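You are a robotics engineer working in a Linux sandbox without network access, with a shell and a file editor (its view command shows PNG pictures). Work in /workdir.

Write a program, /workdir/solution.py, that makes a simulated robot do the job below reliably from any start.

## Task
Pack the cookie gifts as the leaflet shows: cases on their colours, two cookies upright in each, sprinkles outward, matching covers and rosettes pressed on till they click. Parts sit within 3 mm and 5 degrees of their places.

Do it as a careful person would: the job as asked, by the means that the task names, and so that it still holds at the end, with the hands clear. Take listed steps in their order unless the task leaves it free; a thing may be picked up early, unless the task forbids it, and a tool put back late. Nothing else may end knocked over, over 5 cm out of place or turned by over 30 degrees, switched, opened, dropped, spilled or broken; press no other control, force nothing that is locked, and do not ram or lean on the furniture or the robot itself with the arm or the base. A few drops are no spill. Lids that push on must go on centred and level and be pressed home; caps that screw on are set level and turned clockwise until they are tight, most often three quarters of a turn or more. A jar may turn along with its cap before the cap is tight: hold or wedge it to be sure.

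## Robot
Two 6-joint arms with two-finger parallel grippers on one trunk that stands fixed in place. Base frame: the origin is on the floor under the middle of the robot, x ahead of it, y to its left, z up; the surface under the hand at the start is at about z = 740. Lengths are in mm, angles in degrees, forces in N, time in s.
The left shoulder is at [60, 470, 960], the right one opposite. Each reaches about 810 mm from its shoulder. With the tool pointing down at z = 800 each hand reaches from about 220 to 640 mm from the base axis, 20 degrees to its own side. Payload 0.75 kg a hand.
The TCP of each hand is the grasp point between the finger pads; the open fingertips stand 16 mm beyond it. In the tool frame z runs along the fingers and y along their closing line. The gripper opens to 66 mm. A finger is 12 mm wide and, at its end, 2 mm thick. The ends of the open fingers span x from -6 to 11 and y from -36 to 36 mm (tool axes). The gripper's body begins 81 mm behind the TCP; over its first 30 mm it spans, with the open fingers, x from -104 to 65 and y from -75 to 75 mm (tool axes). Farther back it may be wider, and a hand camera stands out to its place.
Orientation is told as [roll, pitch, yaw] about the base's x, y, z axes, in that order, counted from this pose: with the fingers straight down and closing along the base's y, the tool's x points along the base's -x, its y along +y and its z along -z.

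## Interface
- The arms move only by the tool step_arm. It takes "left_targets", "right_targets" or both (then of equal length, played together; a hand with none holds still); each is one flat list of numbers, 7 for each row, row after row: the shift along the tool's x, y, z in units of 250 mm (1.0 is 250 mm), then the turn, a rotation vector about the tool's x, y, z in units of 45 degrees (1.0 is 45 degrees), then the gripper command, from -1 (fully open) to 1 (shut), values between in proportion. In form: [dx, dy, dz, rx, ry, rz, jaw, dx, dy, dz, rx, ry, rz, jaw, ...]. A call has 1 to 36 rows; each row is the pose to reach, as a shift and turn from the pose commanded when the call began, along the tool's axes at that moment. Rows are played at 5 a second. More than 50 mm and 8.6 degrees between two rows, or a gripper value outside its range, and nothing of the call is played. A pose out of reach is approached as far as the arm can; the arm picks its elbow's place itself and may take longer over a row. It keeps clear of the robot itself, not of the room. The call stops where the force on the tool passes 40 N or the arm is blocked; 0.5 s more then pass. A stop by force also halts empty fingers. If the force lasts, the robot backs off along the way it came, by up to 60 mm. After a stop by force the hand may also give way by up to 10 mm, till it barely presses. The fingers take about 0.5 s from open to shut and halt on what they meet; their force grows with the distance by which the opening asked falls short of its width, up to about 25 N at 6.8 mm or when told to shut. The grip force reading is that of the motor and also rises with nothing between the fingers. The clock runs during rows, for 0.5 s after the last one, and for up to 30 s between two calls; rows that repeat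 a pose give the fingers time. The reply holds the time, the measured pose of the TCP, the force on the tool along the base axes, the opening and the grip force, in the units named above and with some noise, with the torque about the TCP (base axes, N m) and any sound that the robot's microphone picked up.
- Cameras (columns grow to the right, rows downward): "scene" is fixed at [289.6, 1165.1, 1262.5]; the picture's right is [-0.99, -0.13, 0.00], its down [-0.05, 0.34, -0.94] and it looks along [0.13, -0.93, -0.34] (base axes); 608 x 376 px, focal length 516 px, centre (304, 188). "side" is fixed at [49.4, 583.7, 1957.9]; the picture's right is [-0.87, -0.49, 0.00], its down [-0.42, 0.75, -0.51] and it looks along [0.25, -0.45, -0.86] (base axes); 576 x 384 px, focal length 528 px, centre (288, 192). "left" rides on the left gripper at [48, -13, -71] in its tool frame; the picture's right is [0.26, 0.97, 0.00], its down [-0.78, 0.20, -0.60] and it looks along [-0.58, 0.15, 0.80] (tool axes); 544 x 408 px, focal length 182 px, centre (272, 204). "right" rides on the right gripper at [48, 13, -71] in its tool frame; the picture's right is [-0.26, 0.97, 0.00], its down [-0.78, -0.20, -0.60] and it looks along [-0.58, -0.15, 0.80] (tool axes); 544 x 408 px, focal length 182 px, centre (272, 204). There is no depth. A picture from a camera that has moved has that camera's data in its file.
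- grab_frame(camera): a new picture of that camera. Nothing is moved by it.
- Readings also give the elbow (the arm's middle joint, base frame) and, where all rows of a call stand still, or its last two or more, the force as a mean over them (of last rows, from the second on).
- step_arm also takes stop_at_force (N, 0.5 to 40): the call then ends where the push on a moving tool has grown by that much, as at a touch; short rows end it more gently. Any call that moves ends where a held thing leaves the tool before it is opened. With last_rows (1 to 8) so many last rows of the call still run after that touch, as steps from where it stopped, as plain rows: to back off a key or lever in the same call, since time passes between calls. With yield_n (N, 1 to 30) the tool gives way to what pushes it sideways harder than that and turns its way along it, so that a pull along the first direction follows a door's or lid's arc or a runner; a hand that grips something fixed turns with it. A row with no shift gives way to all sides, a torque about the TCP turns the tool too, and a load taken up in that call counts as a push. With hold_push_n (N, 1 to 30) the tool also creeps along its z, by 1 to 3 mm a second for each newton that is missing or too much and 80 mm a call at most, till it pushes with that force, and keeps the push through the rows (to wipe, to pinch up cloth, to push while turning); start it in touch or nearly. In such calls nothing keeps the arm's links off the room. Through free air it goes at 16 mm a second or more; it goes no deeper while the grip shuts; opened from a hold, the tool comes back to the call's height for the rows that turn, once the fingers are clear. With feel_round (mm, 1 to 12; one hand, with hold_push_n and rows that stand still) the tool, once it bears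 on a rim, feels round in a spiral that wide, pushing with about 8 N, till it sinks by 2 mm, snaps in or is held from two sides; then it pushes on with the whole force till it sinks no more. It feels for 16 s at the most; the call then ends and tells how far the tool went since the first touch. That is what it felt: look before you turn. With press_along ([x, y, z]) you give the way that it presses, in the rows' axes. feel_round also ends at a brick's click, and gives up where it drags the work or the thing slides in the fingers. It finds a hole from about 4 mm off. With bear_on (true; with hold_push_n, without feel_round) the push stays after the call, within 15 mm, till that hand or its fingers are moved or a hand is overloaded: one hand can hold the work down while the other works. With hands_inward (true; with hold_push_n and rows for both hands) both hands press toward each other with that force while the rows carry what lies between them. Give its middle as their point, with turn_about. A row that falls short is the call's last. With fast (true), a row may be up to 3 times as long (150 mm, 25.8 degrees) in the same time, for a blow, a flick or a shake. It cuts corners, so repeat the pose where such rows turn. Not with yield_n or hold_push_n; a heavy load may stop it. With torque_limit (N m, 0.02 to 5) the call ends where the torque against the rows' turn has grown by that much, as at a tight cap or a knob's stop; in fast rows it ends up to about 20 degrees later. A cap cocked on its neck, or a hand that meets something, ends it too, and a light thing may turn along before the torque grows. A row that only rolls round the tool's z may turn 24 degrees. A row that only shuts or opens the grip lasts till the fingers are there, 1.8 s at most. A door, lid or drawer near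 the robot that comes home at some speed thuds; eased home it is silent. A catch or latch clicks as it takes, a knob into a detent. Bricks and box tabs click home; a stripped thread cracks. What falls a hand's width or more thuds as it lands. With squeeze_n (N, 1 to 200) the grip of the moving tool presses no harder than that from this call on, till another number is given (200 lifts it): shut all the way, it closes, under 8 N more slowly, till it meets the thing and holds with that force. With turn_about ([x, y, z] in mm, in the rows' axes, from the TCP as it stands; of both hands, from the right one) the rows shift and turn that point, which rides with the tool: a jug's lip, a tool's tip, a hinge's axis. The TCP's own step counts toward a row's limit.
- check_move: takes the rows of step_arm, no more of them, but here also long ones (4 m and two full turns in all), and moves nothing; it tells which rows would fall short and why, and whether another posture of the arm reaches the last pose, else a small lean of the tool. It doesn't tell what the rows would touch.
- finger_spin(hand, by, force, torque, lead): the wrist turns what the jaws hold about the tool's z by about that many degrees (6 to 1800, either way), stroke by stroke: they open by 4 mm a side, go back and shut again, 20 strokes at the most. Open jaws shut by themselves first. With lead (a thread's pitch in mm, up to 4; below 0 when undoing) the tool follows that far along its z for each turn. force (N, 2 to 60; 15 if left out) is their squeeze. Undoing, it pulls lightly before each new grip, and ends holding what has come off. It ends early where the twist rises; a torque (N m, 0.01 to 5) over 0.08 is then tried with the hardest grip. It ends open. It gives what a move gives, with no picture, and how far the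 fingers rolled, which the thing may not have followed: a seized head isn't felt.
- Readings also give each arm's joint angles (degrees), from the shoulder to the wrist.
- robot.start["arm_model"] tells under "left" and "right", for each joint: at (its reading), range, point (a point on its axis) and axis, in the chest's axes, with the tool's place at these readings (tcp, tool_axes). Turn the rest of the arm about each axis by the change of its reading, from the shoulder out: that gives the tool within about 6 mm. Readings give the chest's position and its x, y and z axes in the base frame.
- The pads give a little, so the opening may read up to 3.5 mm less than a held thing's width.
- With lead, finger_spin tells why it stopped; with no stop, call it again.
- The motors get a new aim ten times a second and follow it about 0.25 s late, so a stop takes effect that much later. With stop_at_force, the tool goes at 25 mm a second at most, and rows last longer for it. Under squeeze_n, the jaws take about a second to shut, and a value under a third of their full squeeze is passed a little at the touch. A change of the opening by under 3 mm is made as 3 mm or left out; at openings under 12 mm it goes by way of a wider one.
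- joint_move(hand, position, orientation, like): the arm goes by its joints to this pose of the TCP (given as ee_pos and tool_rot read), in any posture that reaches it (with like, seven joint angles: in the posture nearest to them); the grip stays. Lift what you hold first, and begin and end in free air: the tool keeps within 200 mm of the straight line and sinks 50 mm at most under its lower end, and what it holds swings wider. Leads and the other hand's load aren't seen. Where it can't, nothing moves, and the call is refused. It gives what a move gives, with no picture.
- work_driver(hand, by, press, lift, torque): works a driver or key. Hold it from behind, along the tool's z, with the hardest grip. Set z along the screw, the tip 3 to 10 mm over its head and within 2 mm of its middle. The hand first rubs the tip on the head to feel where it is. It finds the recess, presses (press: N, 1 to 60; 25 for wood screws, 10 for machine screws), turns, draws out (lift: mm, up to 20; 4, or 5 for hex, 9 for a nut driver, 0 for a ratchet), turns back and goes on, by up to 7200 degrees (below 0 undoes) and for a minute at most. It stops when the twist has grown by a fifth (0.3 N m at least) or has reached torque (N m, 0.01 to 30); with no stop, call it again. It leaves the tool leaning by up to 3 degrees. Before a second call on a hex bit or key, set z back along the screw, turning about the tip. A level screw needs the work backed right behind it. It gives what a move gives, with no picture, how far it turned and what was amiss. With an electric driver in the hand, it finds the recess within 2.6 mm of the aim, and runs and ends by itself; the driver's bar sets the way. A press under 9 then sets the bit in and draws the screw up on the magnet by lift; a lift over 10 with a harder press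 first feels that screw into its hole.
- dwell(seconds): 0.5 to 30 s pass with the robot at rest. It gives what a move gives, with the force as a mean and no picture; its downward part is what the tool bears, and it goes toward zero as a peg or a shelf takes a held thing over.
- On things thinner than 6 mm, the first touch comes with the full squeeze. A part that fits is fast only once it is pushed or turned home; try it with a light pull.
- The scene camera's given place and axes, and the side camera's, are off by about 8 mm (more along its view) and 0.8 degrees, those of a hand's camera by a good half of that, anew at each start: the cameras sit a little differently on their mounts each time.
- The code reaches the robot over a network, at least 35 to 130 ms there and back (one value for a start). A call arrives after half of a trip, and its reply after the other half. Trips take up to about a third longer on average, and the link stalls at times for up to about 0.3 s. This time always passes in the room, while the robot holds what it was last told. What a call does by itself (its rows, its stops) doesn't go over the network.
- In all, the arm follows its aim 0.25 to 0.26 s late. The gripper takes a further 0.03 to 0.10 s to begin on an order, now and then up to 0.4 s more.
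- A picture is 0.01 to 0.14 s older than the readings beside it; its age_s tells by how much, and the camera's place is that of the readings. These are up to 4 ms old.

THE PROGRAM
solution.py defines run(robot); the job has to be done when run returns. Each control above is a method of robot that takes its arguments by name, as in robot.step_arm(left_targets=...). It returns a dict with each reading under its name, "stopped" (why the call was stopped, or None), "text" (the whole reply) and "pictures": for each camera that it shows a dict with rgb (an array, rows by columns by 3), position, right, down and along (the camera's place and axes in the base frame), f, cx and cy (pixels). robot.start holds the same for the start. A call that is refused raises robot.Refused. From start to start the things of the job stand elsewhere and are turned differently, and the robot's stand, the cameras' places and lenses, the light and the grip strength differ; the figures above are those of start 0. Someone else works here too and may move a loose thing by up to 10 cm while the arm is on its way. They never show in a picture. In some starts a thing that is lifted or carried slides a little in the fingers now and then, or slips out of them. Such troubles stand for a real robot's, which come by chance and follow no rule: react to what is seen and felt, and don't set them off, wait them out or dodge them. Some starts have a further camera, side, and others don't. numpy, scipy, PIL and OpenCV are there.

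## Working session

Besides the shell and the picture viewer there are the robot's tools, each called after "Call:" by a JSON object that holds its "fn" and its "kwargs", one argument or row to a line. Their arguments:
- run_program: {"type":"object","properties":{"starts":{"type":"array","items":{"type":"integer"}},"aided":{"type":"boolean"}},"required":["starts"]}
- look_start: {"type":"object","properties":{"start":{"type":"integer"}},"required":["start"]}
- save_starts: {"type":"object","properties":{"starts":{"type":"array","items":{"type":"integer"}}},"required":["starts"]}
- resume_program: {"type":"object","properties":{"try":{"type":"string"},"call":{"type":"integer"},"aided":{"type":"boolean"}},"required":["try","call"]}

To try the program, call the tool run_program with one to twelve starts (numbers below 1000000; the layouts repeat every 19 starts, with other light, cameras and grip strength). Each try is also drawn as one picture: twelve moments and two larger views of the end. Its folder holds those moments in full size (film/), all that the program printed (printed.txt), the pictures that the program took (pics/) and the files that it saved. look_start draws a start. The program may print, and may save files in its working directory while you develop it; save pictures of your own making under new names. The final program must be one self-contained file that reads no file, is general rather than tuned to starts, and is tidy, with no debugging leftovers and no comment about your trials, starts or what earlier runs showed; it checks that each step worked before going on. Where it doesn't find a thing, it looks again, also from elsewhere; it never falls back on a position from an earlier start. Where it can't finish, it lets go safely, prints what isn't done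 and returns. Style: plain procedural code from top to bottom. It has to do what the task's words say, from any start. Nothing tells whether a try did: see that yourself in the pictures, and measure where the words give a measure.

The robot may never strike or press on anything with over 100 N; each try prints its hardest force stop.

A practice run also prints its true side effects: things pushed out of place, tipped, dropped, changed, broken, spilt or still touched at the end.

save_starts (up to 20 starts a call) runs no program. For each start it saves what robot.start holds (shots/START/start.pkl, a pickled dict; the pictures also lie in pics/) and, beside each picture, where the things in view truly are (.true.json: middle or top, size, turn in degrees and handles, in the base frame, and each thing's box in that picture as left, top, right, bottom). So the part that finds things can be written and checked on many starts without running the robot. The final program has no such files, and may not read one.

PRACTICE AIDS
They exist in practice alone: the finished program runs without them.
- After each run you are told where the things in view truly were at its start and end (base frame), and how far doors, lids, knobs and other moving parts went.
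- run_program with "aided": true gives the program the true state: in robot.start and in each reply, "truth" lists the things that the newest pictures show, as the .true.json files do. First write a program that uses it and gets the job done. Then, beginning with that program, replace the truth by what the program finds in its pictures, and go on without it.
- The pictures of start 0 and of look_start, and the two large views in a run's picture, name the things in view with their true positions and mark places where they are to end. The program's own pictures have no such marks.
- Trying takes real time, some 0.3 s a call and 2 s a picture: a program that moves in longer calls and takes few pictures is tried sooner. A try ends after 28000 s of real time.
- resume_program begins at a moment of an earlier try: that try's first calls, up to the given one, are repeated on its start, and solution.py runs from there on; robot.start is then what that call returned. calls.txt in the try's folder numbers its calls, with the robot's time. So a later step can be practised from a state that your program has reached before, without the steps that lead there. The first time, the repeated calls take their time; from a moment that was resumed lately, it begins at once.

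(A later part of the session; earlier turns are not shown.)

View /workdir/tmp/a.png

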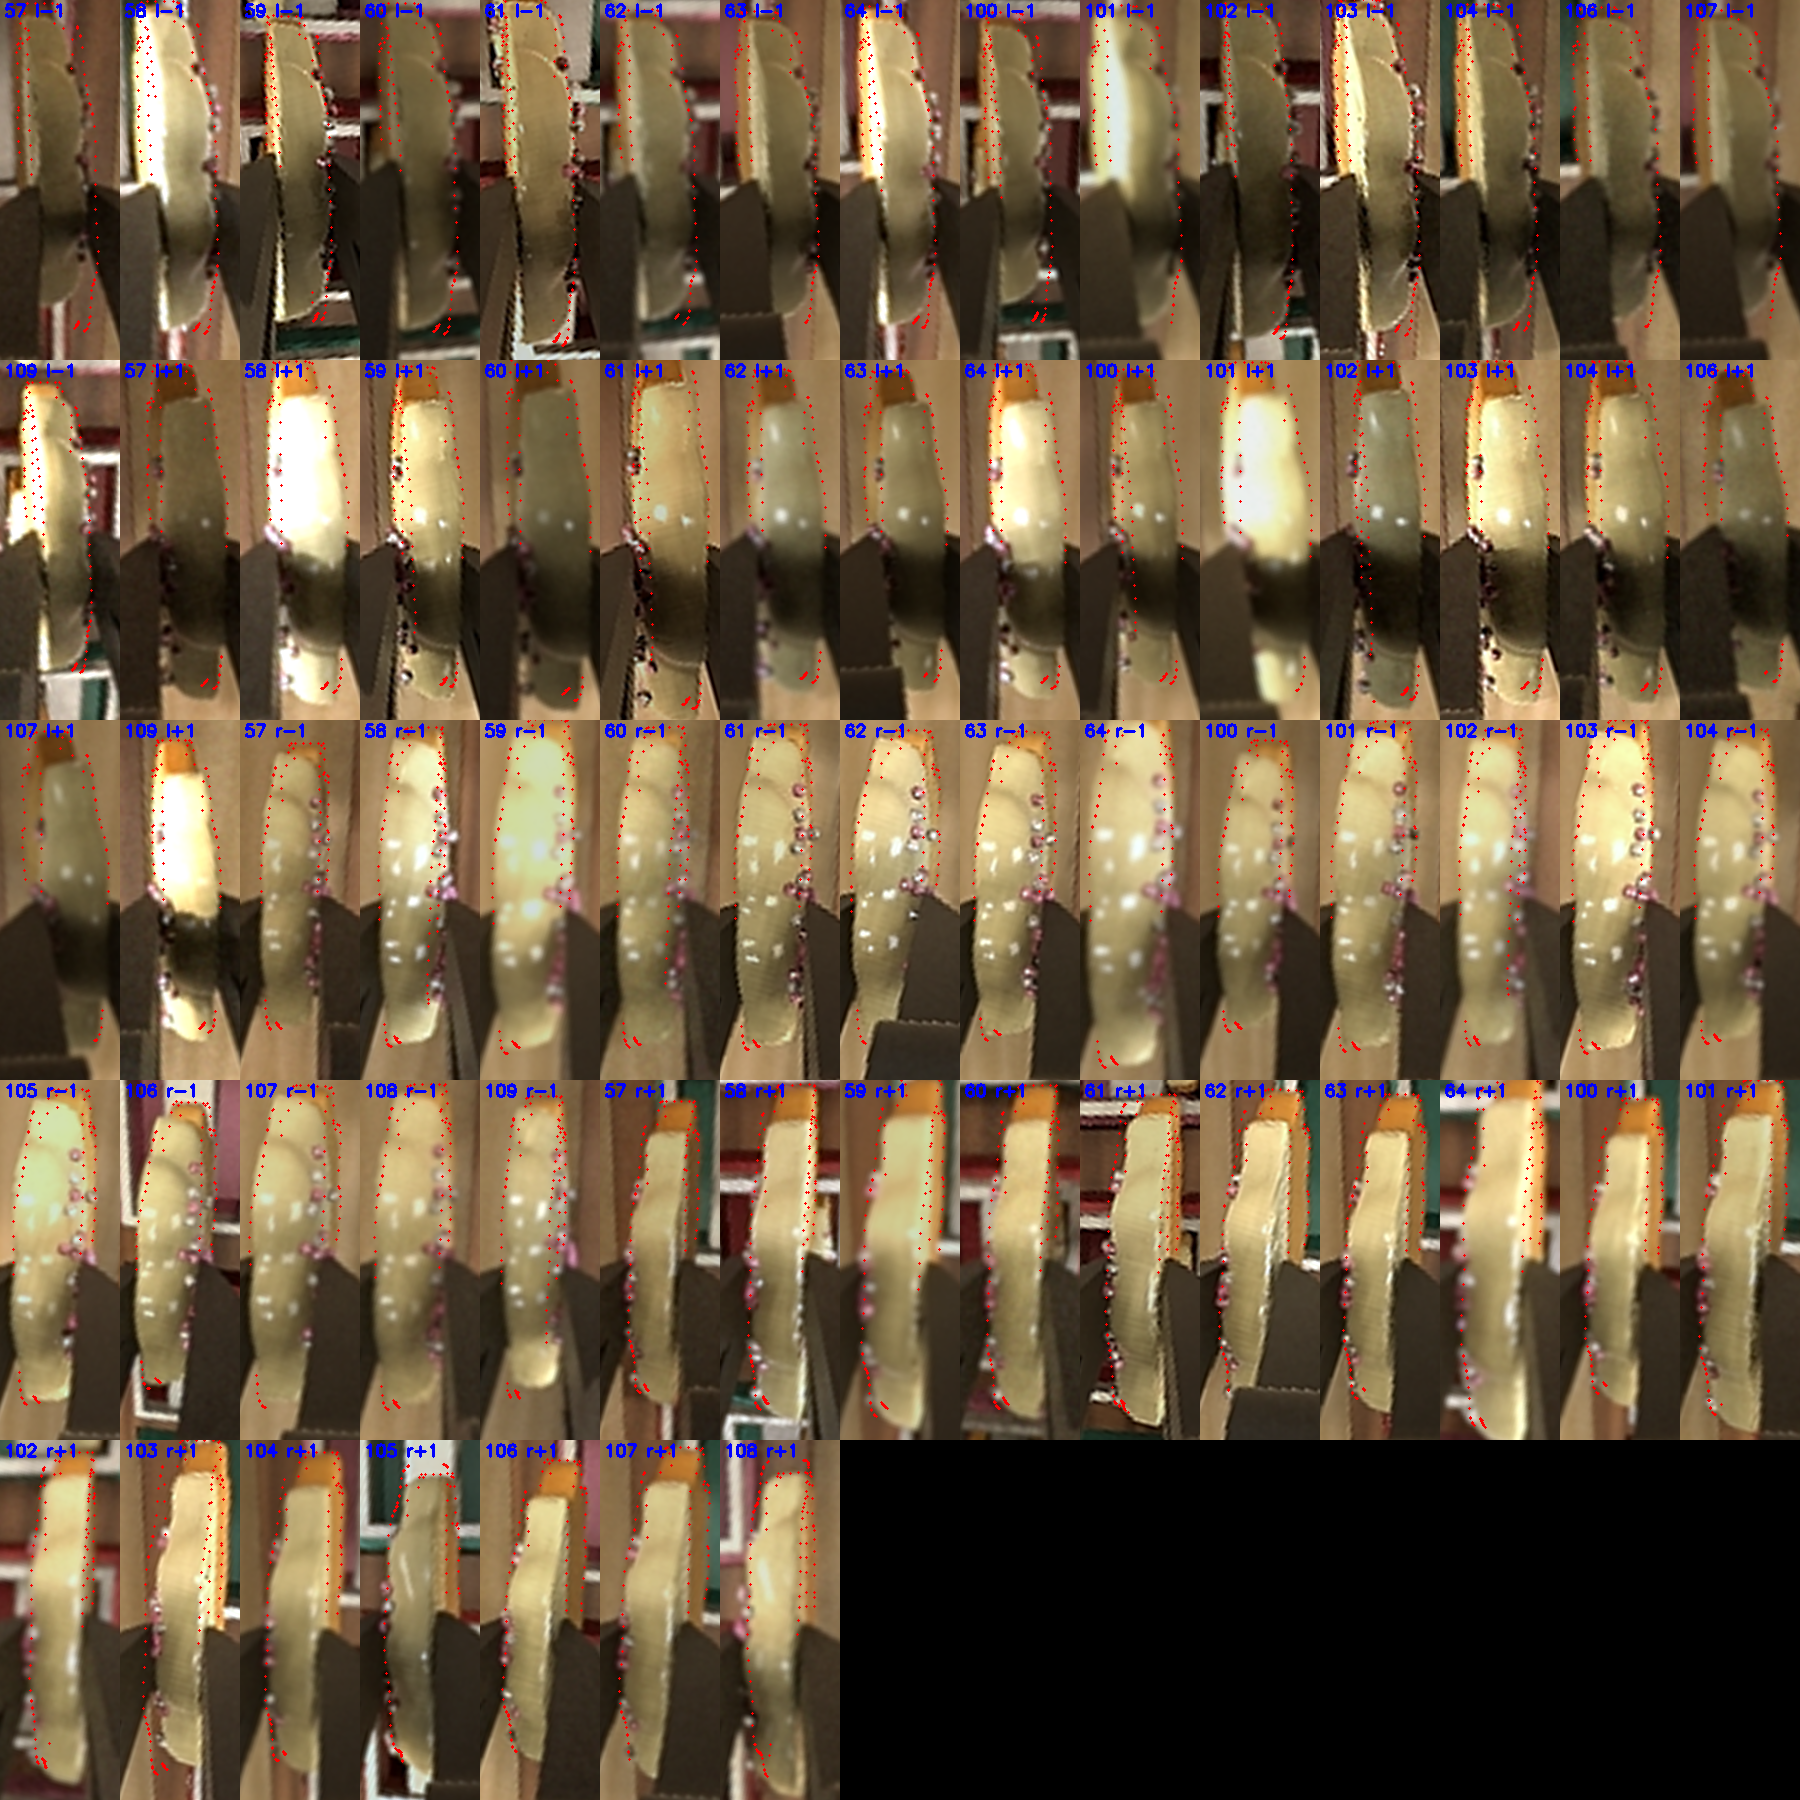

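```bash
cd /workdir && wc -l src/*.py && cat src/a_*.py src/b_*.py src/c_*.py
```

```text
    83 src/a_geometry.py
   214 src/b_arm.py
   216 src/c_shapes.py
   192 src/d_vision.py
   138 src/e_search.py
   242 src/f_scene.py
   262 src/g_motion.py
   122 src/h_survey.py
   475 src/i_handling.py
   214 src/j_task.py
  2158 total
"""Packs three cookie gifts: cases, cookies, covers and rosettes, in the leaflet's order.

Lengths are in mm and angles in degrees. A pose is a 4 x 4 matrix in the base frame.
"""
import contextlib
import itertools

import cv2
import numpy as np
from scipy.spatial import ConvexHull
from scipy.spatial.transform import Rotation


# ---------------------------------------------------------------- geometry

def pose(position=(0, 0, 0), turn=(0, 0, 0)):
    """The pose with this position and this rotation vector."""
    T = np.eye(4)
    T[:3, :3] = cv2.Rodrigues(np.radians(np.array(turn, float)))[0]
    T[:3, 3] = position
    return T


def shift(x=0.0, y=0.0, z=0.0):
    return pose((x, y, z))


def spin(x=0.0, y=0.0, z=0.0):
    return pose(turn=(x, y, z))


def twist(step):
    return pose(step[:3], step[3:6])


def untwist(T):
    return np.r_[T[:3, 3], Rotation.from_matrix(T[:3, :3]).as_rotvec(degrees=True)]


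def inv(T):
    U = np.eye(4)
    U[:3, :3] = T[:3, :3].T
    U[:3, 3] = -T[:3, :3].T @ T[:3, 3]
    return U


def carry(T, points):
    return np.asarray(points, float) @ T[:3, :3].T + T[:3, 3]


def norm(v):
    return np.linalg.norm(v, axis=-1)


def unit(v):
    return v / (norm(v)[..., None] + 1e-12)


def apart(A, B):
    """Distance and angle between two poses."""
    d = untwist(inv(A) @ B)
    return norm(d[:3]), norm(d[3:])


def yaw_of(T):
    return np.degrees(np.arctan2(T[1, 0], T[0, 0]))


def tilt_of(T):
    return np.degrees(np.arccos(np.clip(T[2, 2], -1, 1)))


def level(x, y, z, yaw):
    return pose((x, y, z), (0, 0, yaw))


def wrap(angle, period=360):
    return (angle + period / 2) % period - period / 2


def numeric_jacobian(function, x, step=0.01):
    value = function(x)
    return value, np.array([(function(x + step * e) - value) / step for e in np.eye(len(x))]).T


# ---------------------------------------------------------------- arms

HANDS = ("left", "right")
SIDE = {"left": 1.0, "right": -1.0}
SHOULDER = {hand: np.array([60.0, 470.0 * SIDE[hand], 960.0]) for hand in HANDS}
UPPER_ARM, ELBOW_BEND = np.hypot(60, 300), np.degrees(np.arctan2(60, 300))
FOREARM, HAND_LENGTH = 300.0, 199.7
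REACH = 594.0                                       # shoulder to wrist, with some bend left
TRUNK_X = 135.0                                     # the wrist stays ahead of this, the gripper's motor farther
JOINT_LOW = np.array([-135, -100, 15, -110, 12, -158])
JOINT_HIGH = np.array([135, 68, 172, 110, 121, 158])
JOINT_SPARE = np.array([20, 2, 4, 25, 8, 14])       # what plans leave unused of each joint's range
DOWN = spin(y=180)                                  # fingers down, closing along the base's y
OPEN = 66.0
SOFTNESS = 0.15                                     # degrees that a joint gives for each N m

ROBOT = {}
ARM = {}


class Trouble(Exception):
    """A step that did not work out."""


def forward(hand, q):
    """The tool's pose at these joint angles."""
    upper = shift(*SHOULDER[hand]) @ spin(z=q[0]) @ spin(y=q[1])
    wrist = upper @ pose((60, 0, 300), (0, q[2], 0)) @ pose((0, 0, FOREARM), (0, 0, q[3]))
    return wrist @ spin(y=q[4]) @ pose((0, 0, HAND_LENGTH), (0, 0, q[5]))


def wrist_of(T):
    return T[:3, 3] - HAND_LENGTH * T[:3, 2]


def inverse(hand, T):
    """The joint angles for a pose; the arm is taken as straight if it is too far."""
    d = wrist_of(T) - SHOULDER[hand]
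    span = min(norm(d), UPPER_ARM + FOREARM - 0.01)
    bend = np.arccos((span ** 2 - UPPER_ARM ** 2 - FOREARM ** 2) / (2 * UPPER_ARM * FOREARM))
    rise = np.arccos((UPPER_ARM ** 2 + span ** 2 - FOREARM ** 2) / (2 * UPPER_ARM * span))
    q = np.degrees([np.arctan2(d[1], d[0]), np.arctan2(norm(d[:2]), d[2]) - rise, bend])
    q += [0, -ELBOW_BEND, ELBOW_BEND]
    M = inv(spin(z=q[0]) @ spin(y=q[1] + q[2])) @ T
    wrist = [np.arctan2(M[1, 2], M[0, 2]), np.arccos(np.clip(M[2, 2], -1, 1)), np.arctan2(M[2, 1], -M[2, 0])]
    return np.r_[q, np.degrees(wrist)]


def reachable(hand, T, spare=0):
    if norm(wrist_of(T) - SHOULDER[hand]) > REACH + 11 * spare:
        return False
    if wrist_of(T)[0] - 110 * max(T[0, 0], 0) - 30 * abs(T[0, 1]) < TRUNK_X - 25 * spare:
        return False
    q = inverse(hand, T) - ARM[hand]["offset"]
    return bool(np.all(q > JOINT_LOW - spare * JOINT_SPARE) and np.all(q < JOINT_HIGH + spare * JOINT_SPARE))


def take_readings(reply):
    ROBOT["heard"] += str(reply.get("heard", ""))
    for hand in HANDS:
        T = shift(*reply[hand + "_ee_pos"])
        T[:3, :3] = Rotation.from_euler("xyz", reply[hand + "_tool_rot"], degrees=True).as_matrix()
        ARM[hand].update(q=inverse(hand, T @ DOWN), width=float(reply[hand + "_width"]),
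                         grip=float(reply[hand + "_grip_force"]))
    return reply


def tool_pose(hand):
    """Where the tool truly is: the motors' readings with the calibrated offsets."""
    return forward(hand, ARM[hand]["q"] + ARM[hand]["offset"])


def joint_lag(hand, q):
    """By how much an aim has to lead each joint: for its load, and for its friction."""
    upper, fore = np.sin(np.radians([q[1] + ELBOW_BEND, q[1] + q[2]]))
    out = np.sin(np.radians(q[1] + q[2] + q[4]))
    load = upper + 0.8 * fore + 0.15 * out
    sag = np.array([0.0, -0.85 * load, -0.43 * fore, 0.0, 0.45 * out, 0.0])
    return sag + ARM[hand]["sag"], np.array([0.12, 0.06 + 0.54 * abs(load), 0.37, 0.07, 0.17, 0.13])


def restate_aim(hand):
    """Commands the present pose outright, so that the pose that rows count from is known."""
    arm = ARM[hand]
    T = forward(hand, arm["q"] + joint_lag(hand, arm["q"])[0])
    angles = Rotation.from_matrix((T @ DOWN)[:3, :3]).as_euler("xyz", degrees=True)
    arm.update(aim=T, aim_known=False)
    with contextlib.suppress(ROBOT["link"].Refused):
        take_readings(ROBOT["link"].joint_move(hand=hand, position=T[:3, 3].tolist(), orientation=angles.tolist()))
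        arm["aim_known"] = True


def play(hand, aims, **options):
    """Plays joint aims as rows of step_arm. Returns the last reply."""
    arm = ARM[hand]
    poses, last = [], inverse(hand, arm["aim"])
    for q in aims:
        far, turned = apart(forward(hand, last), forward(hand, q))
        parts = int(max(far / 46, turned / 8.0)) + 1
        poses += [forward(hand, last + (q - last) * (k + 1) / parts) for k in range(parts)]
        last = q
    for first in range(0, len(poses), 36):
        batch = poses[first:first + 36]
        rows = [np.r_[untwist(inv(arm["aim"]) @ T) / np.repeat([250, 45], 3), 1 - 2 * arm["jaw"] / OPEN]
                for T in batch]
        reply = take_readings(ROBOT["link"].step_arm(**{hand + "_targets": np.ravel(rows).tolist()}, **options))
        arm["aim"] = batch[-1]
        if reply["stopped"]:
            restate_aim(hand)
            raise Trouble(reply["stopped"])
        if "short by" in reply["text"] or not arm["aim_known"]:
            say('SHORT', reply['text'][reply['text'].find('short by') - 60:][:100])  #dbg
            restate_aim(hand)
    return reply


def path_to(hand, start, goal, stride):
    """Joint angles along a straight line of the wrist, slow at both ends."""
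    A, B = forward(hand, start), forward(hand, goal)
    far, turned = apart(A, B)
    count = int(1.25 * max(far / stride, max(turned, abs(goal[5] - start[5])) / 7.0)) + 1
    path = []
    for t in np.arange(1, count + 1) / count:
        t = (t + t * t * (3 - 2 * t)) / 2
        axis = unit(A[:3, 2] * (1 - t) + B[:3, 2] * t)
        across = unit(np.cross([0.0, 1.0, 0.0], axis))
        T = np.eye(4)
        T[:3] = np.c_[across, np.cross(axis, across), axis,
                      wrist_of(A) * (1 - t) + wrist_of(B) * t + HAND_LENGTH * axis]
        path.append(np.r_[inverse(hand, T)[:5], start[5] * (1 - t) + goal[5] * t])
    return path


def path_through(hand, goals, stride):
    path = [ARM[hand]["q"]]
    for goal in goals:
        path += path_to(hand, path[-1], inverse(hand, goal) - ARM[hand]["offset"], stride)
    return path


def move(hand, *goals, stride=38.0, free=True, **options):
    """Moves the tool through true poses; each joint's aim leads by what its friction takes."""
    if free and not reachable(hand, goals[-1], spare=1):
        raise Trouble("a pose is out of reach")
    arm, path, aims = ARM[hand], path_through(hand, goals, stride), []
    way, last = np.zeros(6), path[0]
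    for q in path[1:]:
        moving = abs(q - last) > 0.05
        way, last = np.where(moving, np.sign(q - last), way), np.where(moving, q, last)
        sag, friction = joint_lag(hand, q)
        aims.append(q + sag + way * friction)
    reply = play(hand, aims + aims[-1:], **options)
    if free:
        if apart(tool_pose(hand), goals[-1])[0] > 25:
            restate_aim(hand)
            raise Trouble("the hand did not get to its place")
        short = path[-1] - arm["q"]
        arm["sag"] += 0.12 * short * (way * (path[-1] - path[0]) > 0.5) * (abs(short) < 1.0)
    return reply


def settle(hand, goal, point, tolerance=0.5):
    """Brings a point of the tool to its place in the goal pose. The wrist, which sticks least, does the rest."""
    arm = ARM[hand]

    def miss(q):
        T = forward(hand, q + arm["offset"])
        return np.r_[carry(goal, point) - carry(T, point), 0.5 * untwist(goal @ inv(T))[5]]

    for _ in range(3):
        move(hand, goal, stride=10)
        if norm(miss(arm["q"])[:2]) < 2.5 and abs(miss(arm["q"])[2]) < 1.5:
            break
    aim = np.r_[(arm["q"] + joint_lag(hand, arm["q"])[0])[:3], inverse(hand, arm["aim"])[3:]]
    for attempt in range(4):
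        error, slopes = numeric_jacobian(lambda q: miss(q)[[0, 1, 3]], arm["q"])
        if norm(error) < tolerance and attempt > 0:
            break
        step = np.clip(-np.linalg.solve(slopes[:, 3:], error), -1.5, 1.5)
        sag, friction = (part[3:] for part in joint_lag(hand, arm["q"]))
        lead = aim[3:] - arm["q"][3:] - sag
        slack = np.sign(step) * np.clip(np.sign(step) * lead, friction, friction + 0.25)
        aim[3:] = arm["q"][3:] + sag + step + np.where(abs(step) > 0.08, slack, 0)
        play(hand, [aim, aim])
    return miss(arm["q"])[:3]


def relax(hand):
    """Takes the aim back to where the tool is, so that it pushes no more."""
    play(hand, [ARM[hand]["q"] + joint_lag(hand, ARM[hand]["q"])[0]])


def set_jaw(hand, opening, **options):
    ARM[hand]["jaw"] = float(np.clip(opening, 0, OPEN))
    return play(hand, [inverse(hand, ARM[hand]["aim"])], **options)


def start_arms(robot):
    ROBOT.update(link=robot, heard="", upset=False)
    for hand in HANDS:
        ARM[hand] = dict(offset=np.zeros(6), sag=np.zeros(6), gain=np.ones(3), jaw=OPEN)
    take_readings(robot.start)
    for hand in HANDS:
        ARM[hand]["given_mount"] = inv(tool_pose(hand)) @ camera_pose(robot.start["pictures"][hand])
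        ARM[hand]["mount"] = ARM[hand]["given_mount"]
        restate_aim(hand)


def camera_pose(picture):
    T = shift(*picture["position"])
    T[:3, :3] = Rotation.from_matrix(np.c_[picture["right"], picture["down"], picture["along"]]).as_matrix()
    return T


# ---------------------------------------------------------------- what the things look like
# A shape has edge points, convex solids that hide what is behind them, and coloured patches
# on its top. Its origin is the middle of its underside, and x is its long axis.

COLOURS = ("pink", "red", "teal")
TABLE_Z, BOARD_Z = 740.0, 748.0
BOARD_SIZE = (340.0, 860.0)
POCKET_X = {"pink": -92.0, "red": 0.0, "teal": 92.0}
POCKET_FLOOR, STAND_TOP = 12.0, 19.8
CASE_LEDGE, CASE_DIVIDER, CASE_TOP, SLOT_Y, SLOT_FLOOR = 16.1, 19.5, 24.0, 13.5, 3.0
CASE_LIP, COVER_TOP = (64.9, 45.3), 47.5
COOKIE_RADIUS, RACK_PITCH = 27.0, 36.0
# Where cookies stand. In a case, their sprinkles face its wall.
SLOTS = {"rack": [shift(0, slot * RACK_PITCH, 5) for slot in (-1, 0, 1)],
         "case": [spin(z=turn) @ shift(0, SLOT_Y, SLOT_FLOOR) for turn in (0, 180)]}
# A cookie that has fallen is called a disc; this is the cookie's frame in the disc's.
LYING = shift(-COOKIE_RADIUS, 0, 4) @ spin(y=90) @ spin(z=-90)

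# How red, green and blue rise across an edge toward its inner side; "any" takes every change.
CONTRAST = {"white": (0, .5, .5), "dark": (-.33, -.33, -.33), "wood": (.8, 0, -.8), "teal": (-1, .6, .4),
            "red": (1, -1, 0), "pink": (.2, -1, .8), "gold": (.5, 0, -1), "icing": (-.4, .4, .7),
            "any": (0, 0, 0)}


def line(a, b, inward, contrast, spacing=3.5):
    a, b = np.array(a, float), np.array(b, float)
    count = max(2, round(norm(b - a) / spacing))
    return [np.r_[a + (b - a) * (k + 0.7) / (count + 0.4), unit(b - a), inward, CONTRAST[contrast]]
            for k in range(count)]


def rectangle(length, width, z, contrast, inward=1, x=0.0, y=0.0, spacing=3.5):
    a, b, edges = length / 2, width / 2, []
    for s in (-1, 1):
        edges += line((x - a, y + s * b, z), (x + a, y + s * b, z), (0, -s * inward, 0), contrast, spacing)
        edges += line((x + s * a, y - b, z), (x + s * a, y + b, z), (-s * inward, 0, 0), contrast, spacing)
    return edges


def circle(radius, z, contrast, count):
    rays = [np.array([np.cos(a), np.sin(a), 0]) for a in np.arange(count) * 2 * np.pi / count]
    return [np.r_[radius * r + (0, 0, z), -r[1], r[0], 0, -r, CONTRAST[contrast]] for r in rays]


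def rounded(place, radius, angles, contrast):
    """Points of a surface that curves about the place's y; they are edges only where seen at a graze."""
    rays = [(place @ spin(y=-angle))[:3, 0] for angle in angles]
    return [np.r_[place[:3, 3] + radius * ray, 0, 0, 0, -ray, CONTRAST[contrast]] for ray in rays]


def box(length, width, bottom, top, x=0.0, y=0.0):
    return np.array(list(itertools.product((x - length / 2, x + length / 2), (y - width / 2, y + width / 2),
                                           (bottom, top))))


def walls(outer, inner, bottom, top, x=0.0):
    thick, middle = np.subtract(outer, inner) / 2, np.add(outer, inner) / 4
    return ([box(outer[0], thick[1], bottom, top, x, s * middle[1]) for s in (-1, 1)]
            + [box(thick[0], outer[1], bottom, top, x + s * middle[0]) for s in (-1, 1)])


def patches(colour, z, xs, ys):
    return [(colour, z, x, y) for x in xs for y in ys]


def shape(edges, solids=(), marks=(), period=180):
    edges = np.array(edges)
    corners = np.concatenate([edges[:, :3], *solids])
    planes = [np.resize(np.unique(ConvexHull(s).equations.round(6), axis=0), (12, 4)) for s in solids]
    return dict(points=edges[:, :3], along=edges[:, 3:6], inward=edges[:, 6:9], contrast=edges[:, 9:],
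                solids=np.reshape(planes, (-1, 12, 4)), patches=marks, period=period,
                low=corners.min(0), high=corners.max(0))


def board_shape():
    return shape(rectangle(*BOARD_SIZE, 0, "wood", spacing=10), [box(*BOARD_SIZE, -8, 0)])


def stand_shape():
    edges = rectangle(290, 84, STAND_TOP, "any", spacing=6) + rectangle(290, 84, 0, "dark", spacing=6)
    solids, marks = [box(290, 84, 0, POCKET_FLOOR)], []
    for colour, x in POCKET_X.items():
        edges += rectangle(73.1, 53.4, STAND_TOP, "any", x=x, spacing=4.5)
        edges += rectangle(70.6, 51, POCKET_FLOOR + 0.7, colour, x=x, spacing=4.5)
        solids += walls((106, 84), (73.1, 53.4), 0, STAND_TOP, x)
        marks += patches(colour, 14, (x - 30, x, x + 30), (-20, 0, 20))
        marks += patches("wood", STAND_TOP, (x - 43, x, x + 43), (-33, 33))
    return shape(edges, solids, marks, 360)


def case_shape(colour):
    body, lip, hollow = (70.7, 50.8), CASE_LIP, (58, 38.1)
    edges = rectangle(*lip, CASE_TOP, "white") + rectangle(*hollow, CASE_TOP, "white", -1)
    edges += rectangle(*body, CASE_LEDGE, "any", spacing=5) + rectangle(*body, 0, "any", spacing=5)
    for s in (-1, 1):
        edges += line((-27, 7.9 * s, CASE_DIVIDER), (27, 7.9 * s, CASE_DIVIDER), (0, -s, 0), "white")
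        for t in (-1, 1):
            corner = (s * body[0] / 2, t * body[1] / 2)
            edges += line((*corner, 0), (*corner, CASE_LEDGE), (-s, -t, 0), "any", 5)
    solids = walls(body, hollow, 0, CASE_LEDGE) + walls(lip, hollow, 0, CASE_TOP)
    solids += [box(58, 15.8, 0, CASE_DIVIDER), box(58, 38, 0, SLOT_FLOOR)]
    xs = (-24, -12, 0, 12, 24)
    marks = patches("white", 20, xs, (-4, 4)) + patches("white", 24, xs, (-21, 21))
    marks += patches("white", 24, (-31, 31), (-14, 0, 14)) + patches(colour, 20, xs, (-13.5, 13.5))
    marks += patches(colour, 17, xs, (-24.5, 24.5)) + patches(colour, 17, (-34.5, 34.5), (-14, 0, 14))
    return shape(edges, solids, marks)


def cover_shape(colour):
    a, b, rim = 35.5, 25.6, 8.6
    edges = circle(3, COVER_TOP + 4.5, "white", 10)
    for s in (-1, 1):
        edges += line((-a, 6 * s, COVER_TOP), (a, 6 * s, COVER_TOP), (0, -s, 0), colour)
        edges += line((s * a, -6, COVER_TOP), (s * a, 6, COVER_TOP), (-s, 0, 0), "any", 2)
        for z, up in ((0, 1), (rim, -1)):
            edges += line((-a, s * b, z), (a, s * b, z), (0, 0, up), colour, 4.5)
        for t in (-1, 1):
            edges += line((s * a, 6 * t, rim), (s * a, 6 * t, COVER_TOP), (0, -t, 0), colour)
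            for z, up in ((0, 1), (rim, -1)):
                edges += line((s * a, 7 * t, z), (s * a, b * t, z), (0, 0, up), colour)
    xs = (-31, -22, -13, 13, 22, 31)
    marks = patches(colour, 46, xs, (-3, 0, 3)) + patches("not " + colour, 46, xs, (-12, 12))
    marks += patches("white", 50, (0,), (-1, 0, 1))
    return shape(edges, [box(2 * a, 2 * b, 0, COVER_TOP)], marks)


def rack_shape(full=False):
    edges = rectangle(80, 110, 20, "any", spacing=5) + rectangle(80, 110, 0, "dark", spacing=5)
    marks = []
    for y in (-RACK_PITCH, 0, RACK_PITCH):
        edges += rectangle(56, 10, 20, "dark", y=y)
        marks += patches("icing", 50, (-16, -8, 0, 8, 16), (y,)) if full else []
        marks += patches("wood", 20, (-35, 35), (y - 12, y + 12))
    return shape(edges, [box(80, 110, 0, 20)], marks)


def cookie_outline(frame, trim=0.0):
    """Edges and solids of a cookie: five plain lobes below, five iced ones on top, its sprinkles toward +y."""
    middle, edges = frame @ shift(0, -1, COOKIE_RADIUS), []
    for lobe in (middle @ spin(y=around) @ shift(22.8 - trim) for around in range(18, 163, 36)):
        for y in (-2.1, -0.7, 0.7, 2.1):
            edges += rounded(lobe @ shift(y=y), 6.1, range(-70, 71, 10), "any")
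        for rim in (lobe @ spin(y=angle) @ shift(6.1, y) for angle in range(-75, 76, 25) for y in (-3, 3)):
            edges.append(np.r_[rim[:3, 3], rim[:3, 2], -rim[:3, 0], CONTRAST["any"]])
    for around in range(196, 345, 4):
        wave = np.radians(10 * (around - 270))
        rim = middle @ spin(y=around) @ shift(26.5 - trim + 1.1 * np.cos(wave)) @ spin(y=22 * np.sin(wave)) @ spin(x=90)
        edges += rounded(rim @ shift(z=-3), 0.8, range(-90, 0, 10), "any")
        edges += rounded(rim @ shift(z=2.7), 0.8, range(0, 91, 10), "any")
    for y in (-3.2, 3.7):
        border = carry(middle, [(-26, y, 3.8), (-14, y, 1.2), (8, y, 6), (26, y, 6.5)])
        edges += [e for a, b in zip(border, border[1:]) for e in line(a, b, frame[:3, 2], "icing", 2.5)]
    solids = [carry(middle @ spin(x=90), [e[:3] for z in (-half, half) for e in circle(radius, z, "any", 10)])
              for radius, half in ((26, 1.8), (22.5, 2.7))]
    return edges, solids


def cookie_shape():
    marks = patches("icing", 50, (-16, -8, 0, 8, 16), (-2, 0.5)) + patches("not icing", 50, (-12, 0, 12), (-12, 10))
    return shape(*cookie_outline(np.eye(4)), marks)


def disc_shape():
    marks = patches("icing", 7, (10,), (-20, -10, 0, 10, 20)) + patches("icing", 7, (17,), (-14, -5, 5, 14))
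    marks += patches("icing", 7, (23,), (-6, 0, 6)) + patches("gold", 7, (-2,), (-22, -8, 8, 22))
    marks += patches("gold", 7, (-14,), (-17, 0, 17)) + patches("gold", 7, (-23,), (0,))
    for x, y, *_ in circle(33, 0, "any", 14):
        marks.append(("not icing" if x > 0 else "not gold", 5, x, y))
    return shape(*cookie_outline(LYING, 0.7), marks, 360)


def cookie_end_shape(side):
    """The end of a cookie at this side of its x, where an iced lobe stands over a plain one."""
    edges = []
    for around, radius, contrast in ((18, 22.4, "wood"), (-18, 20.3 if side > 0 else 23.1, "icing")):
        for y in np.linspace(-3, 1, 6):
            lobe = level(0, y, COOKIE_RADIUS, 90 - 90 * side) @ spin(y=around) @ shift(radius)
            edges += rounded(lobe, 6.1, range(-70, 71, 10), contrast)
    return shape(edges)


def rosette_shape():
    edges = circle(4, 14, "any", 14)
    for turn in range(0, 360, 45):
        for y in (-2.8, -0.9, 0.9, 2.8):
            edges += rounded(spin(z=turn) @ shift(15.4, y, 8), 2.6, range(-60, 61, 10), "gold")
        for s in (-1, 1):
            edges += line(*carry(spin(z=turn), [(15, 3.75 * s, 8), (18, 3.75 * s, 8), (0, -s, 0)]), "gold")
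    hull = [e[:3] for e in circle(14, 0, "any", 5) + circle(12, 13.5, "any", 5)]
    marks = [("gold", 8, *e[:2]) for e in circle(12, 0, "any", 12) + circle(7, 0, "any", 6)]
    marks += [("not gold", 4, *e[:2]) for e in circle(24, 0, "any", 12)]
    return shape(edges, [np.array(hull)], marks, 45)


FINGER_EDGES = (((8.39, 0.21, 16.39), (2.96, 0.08, 16.15), (0, 0, -1)),
                ((-2.87, 0.48, 12.15), (-21.48, 5.62, -39.94), (1, 0, 0)),
                ((9.16, 4.53, 11.36), (16.2, 19.17, -22.88), (-1, 0, 0)),
                ((8.27, 0.71, -21.99), (9.45, 6.65, -40.72), (1, 0, 0)),
                ((1.77, 6.15, -55.92), (12.71, 7.67, -55.52), (0, 0, -1)),
                ((-18.6, 7.77, -59.09), (-18.65, 7.8, -63.67), (1, 0, 0)))
FINGER_HULL = np.array([(-3.5, -0.3, 17), (9.5, -0.3, 17), (-3.5, 3.5, 17), (9.5, 3.5, 17),
                        (-34, 7, -66), (22, 7, -66), (-34, 44, -66), (29, 44, -66), (-9, 0.2, -22), (9, 0.2, -22)])
TIPS = shift(3, 0, 16)                              # the middle between the fingertips, in the tool's frame


def fingers_shape(width):
    """Both fingers at this opening, in the tool's frame."""
    edges, solids = [], []
    for s in (-1, 1):
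        flip, half = np.array([1, s, 1]), np.array([0, width / 2, 0])
        for a, b, inward in FINGER_EDGES:
            edges += line((a + half) * flip, (b + half) * flip, inward, "dark", 1.2)
        solids.append((FINGER_HULL + half) * flip)
    return shape(edges), shape(edges, solids)["solids"]
```

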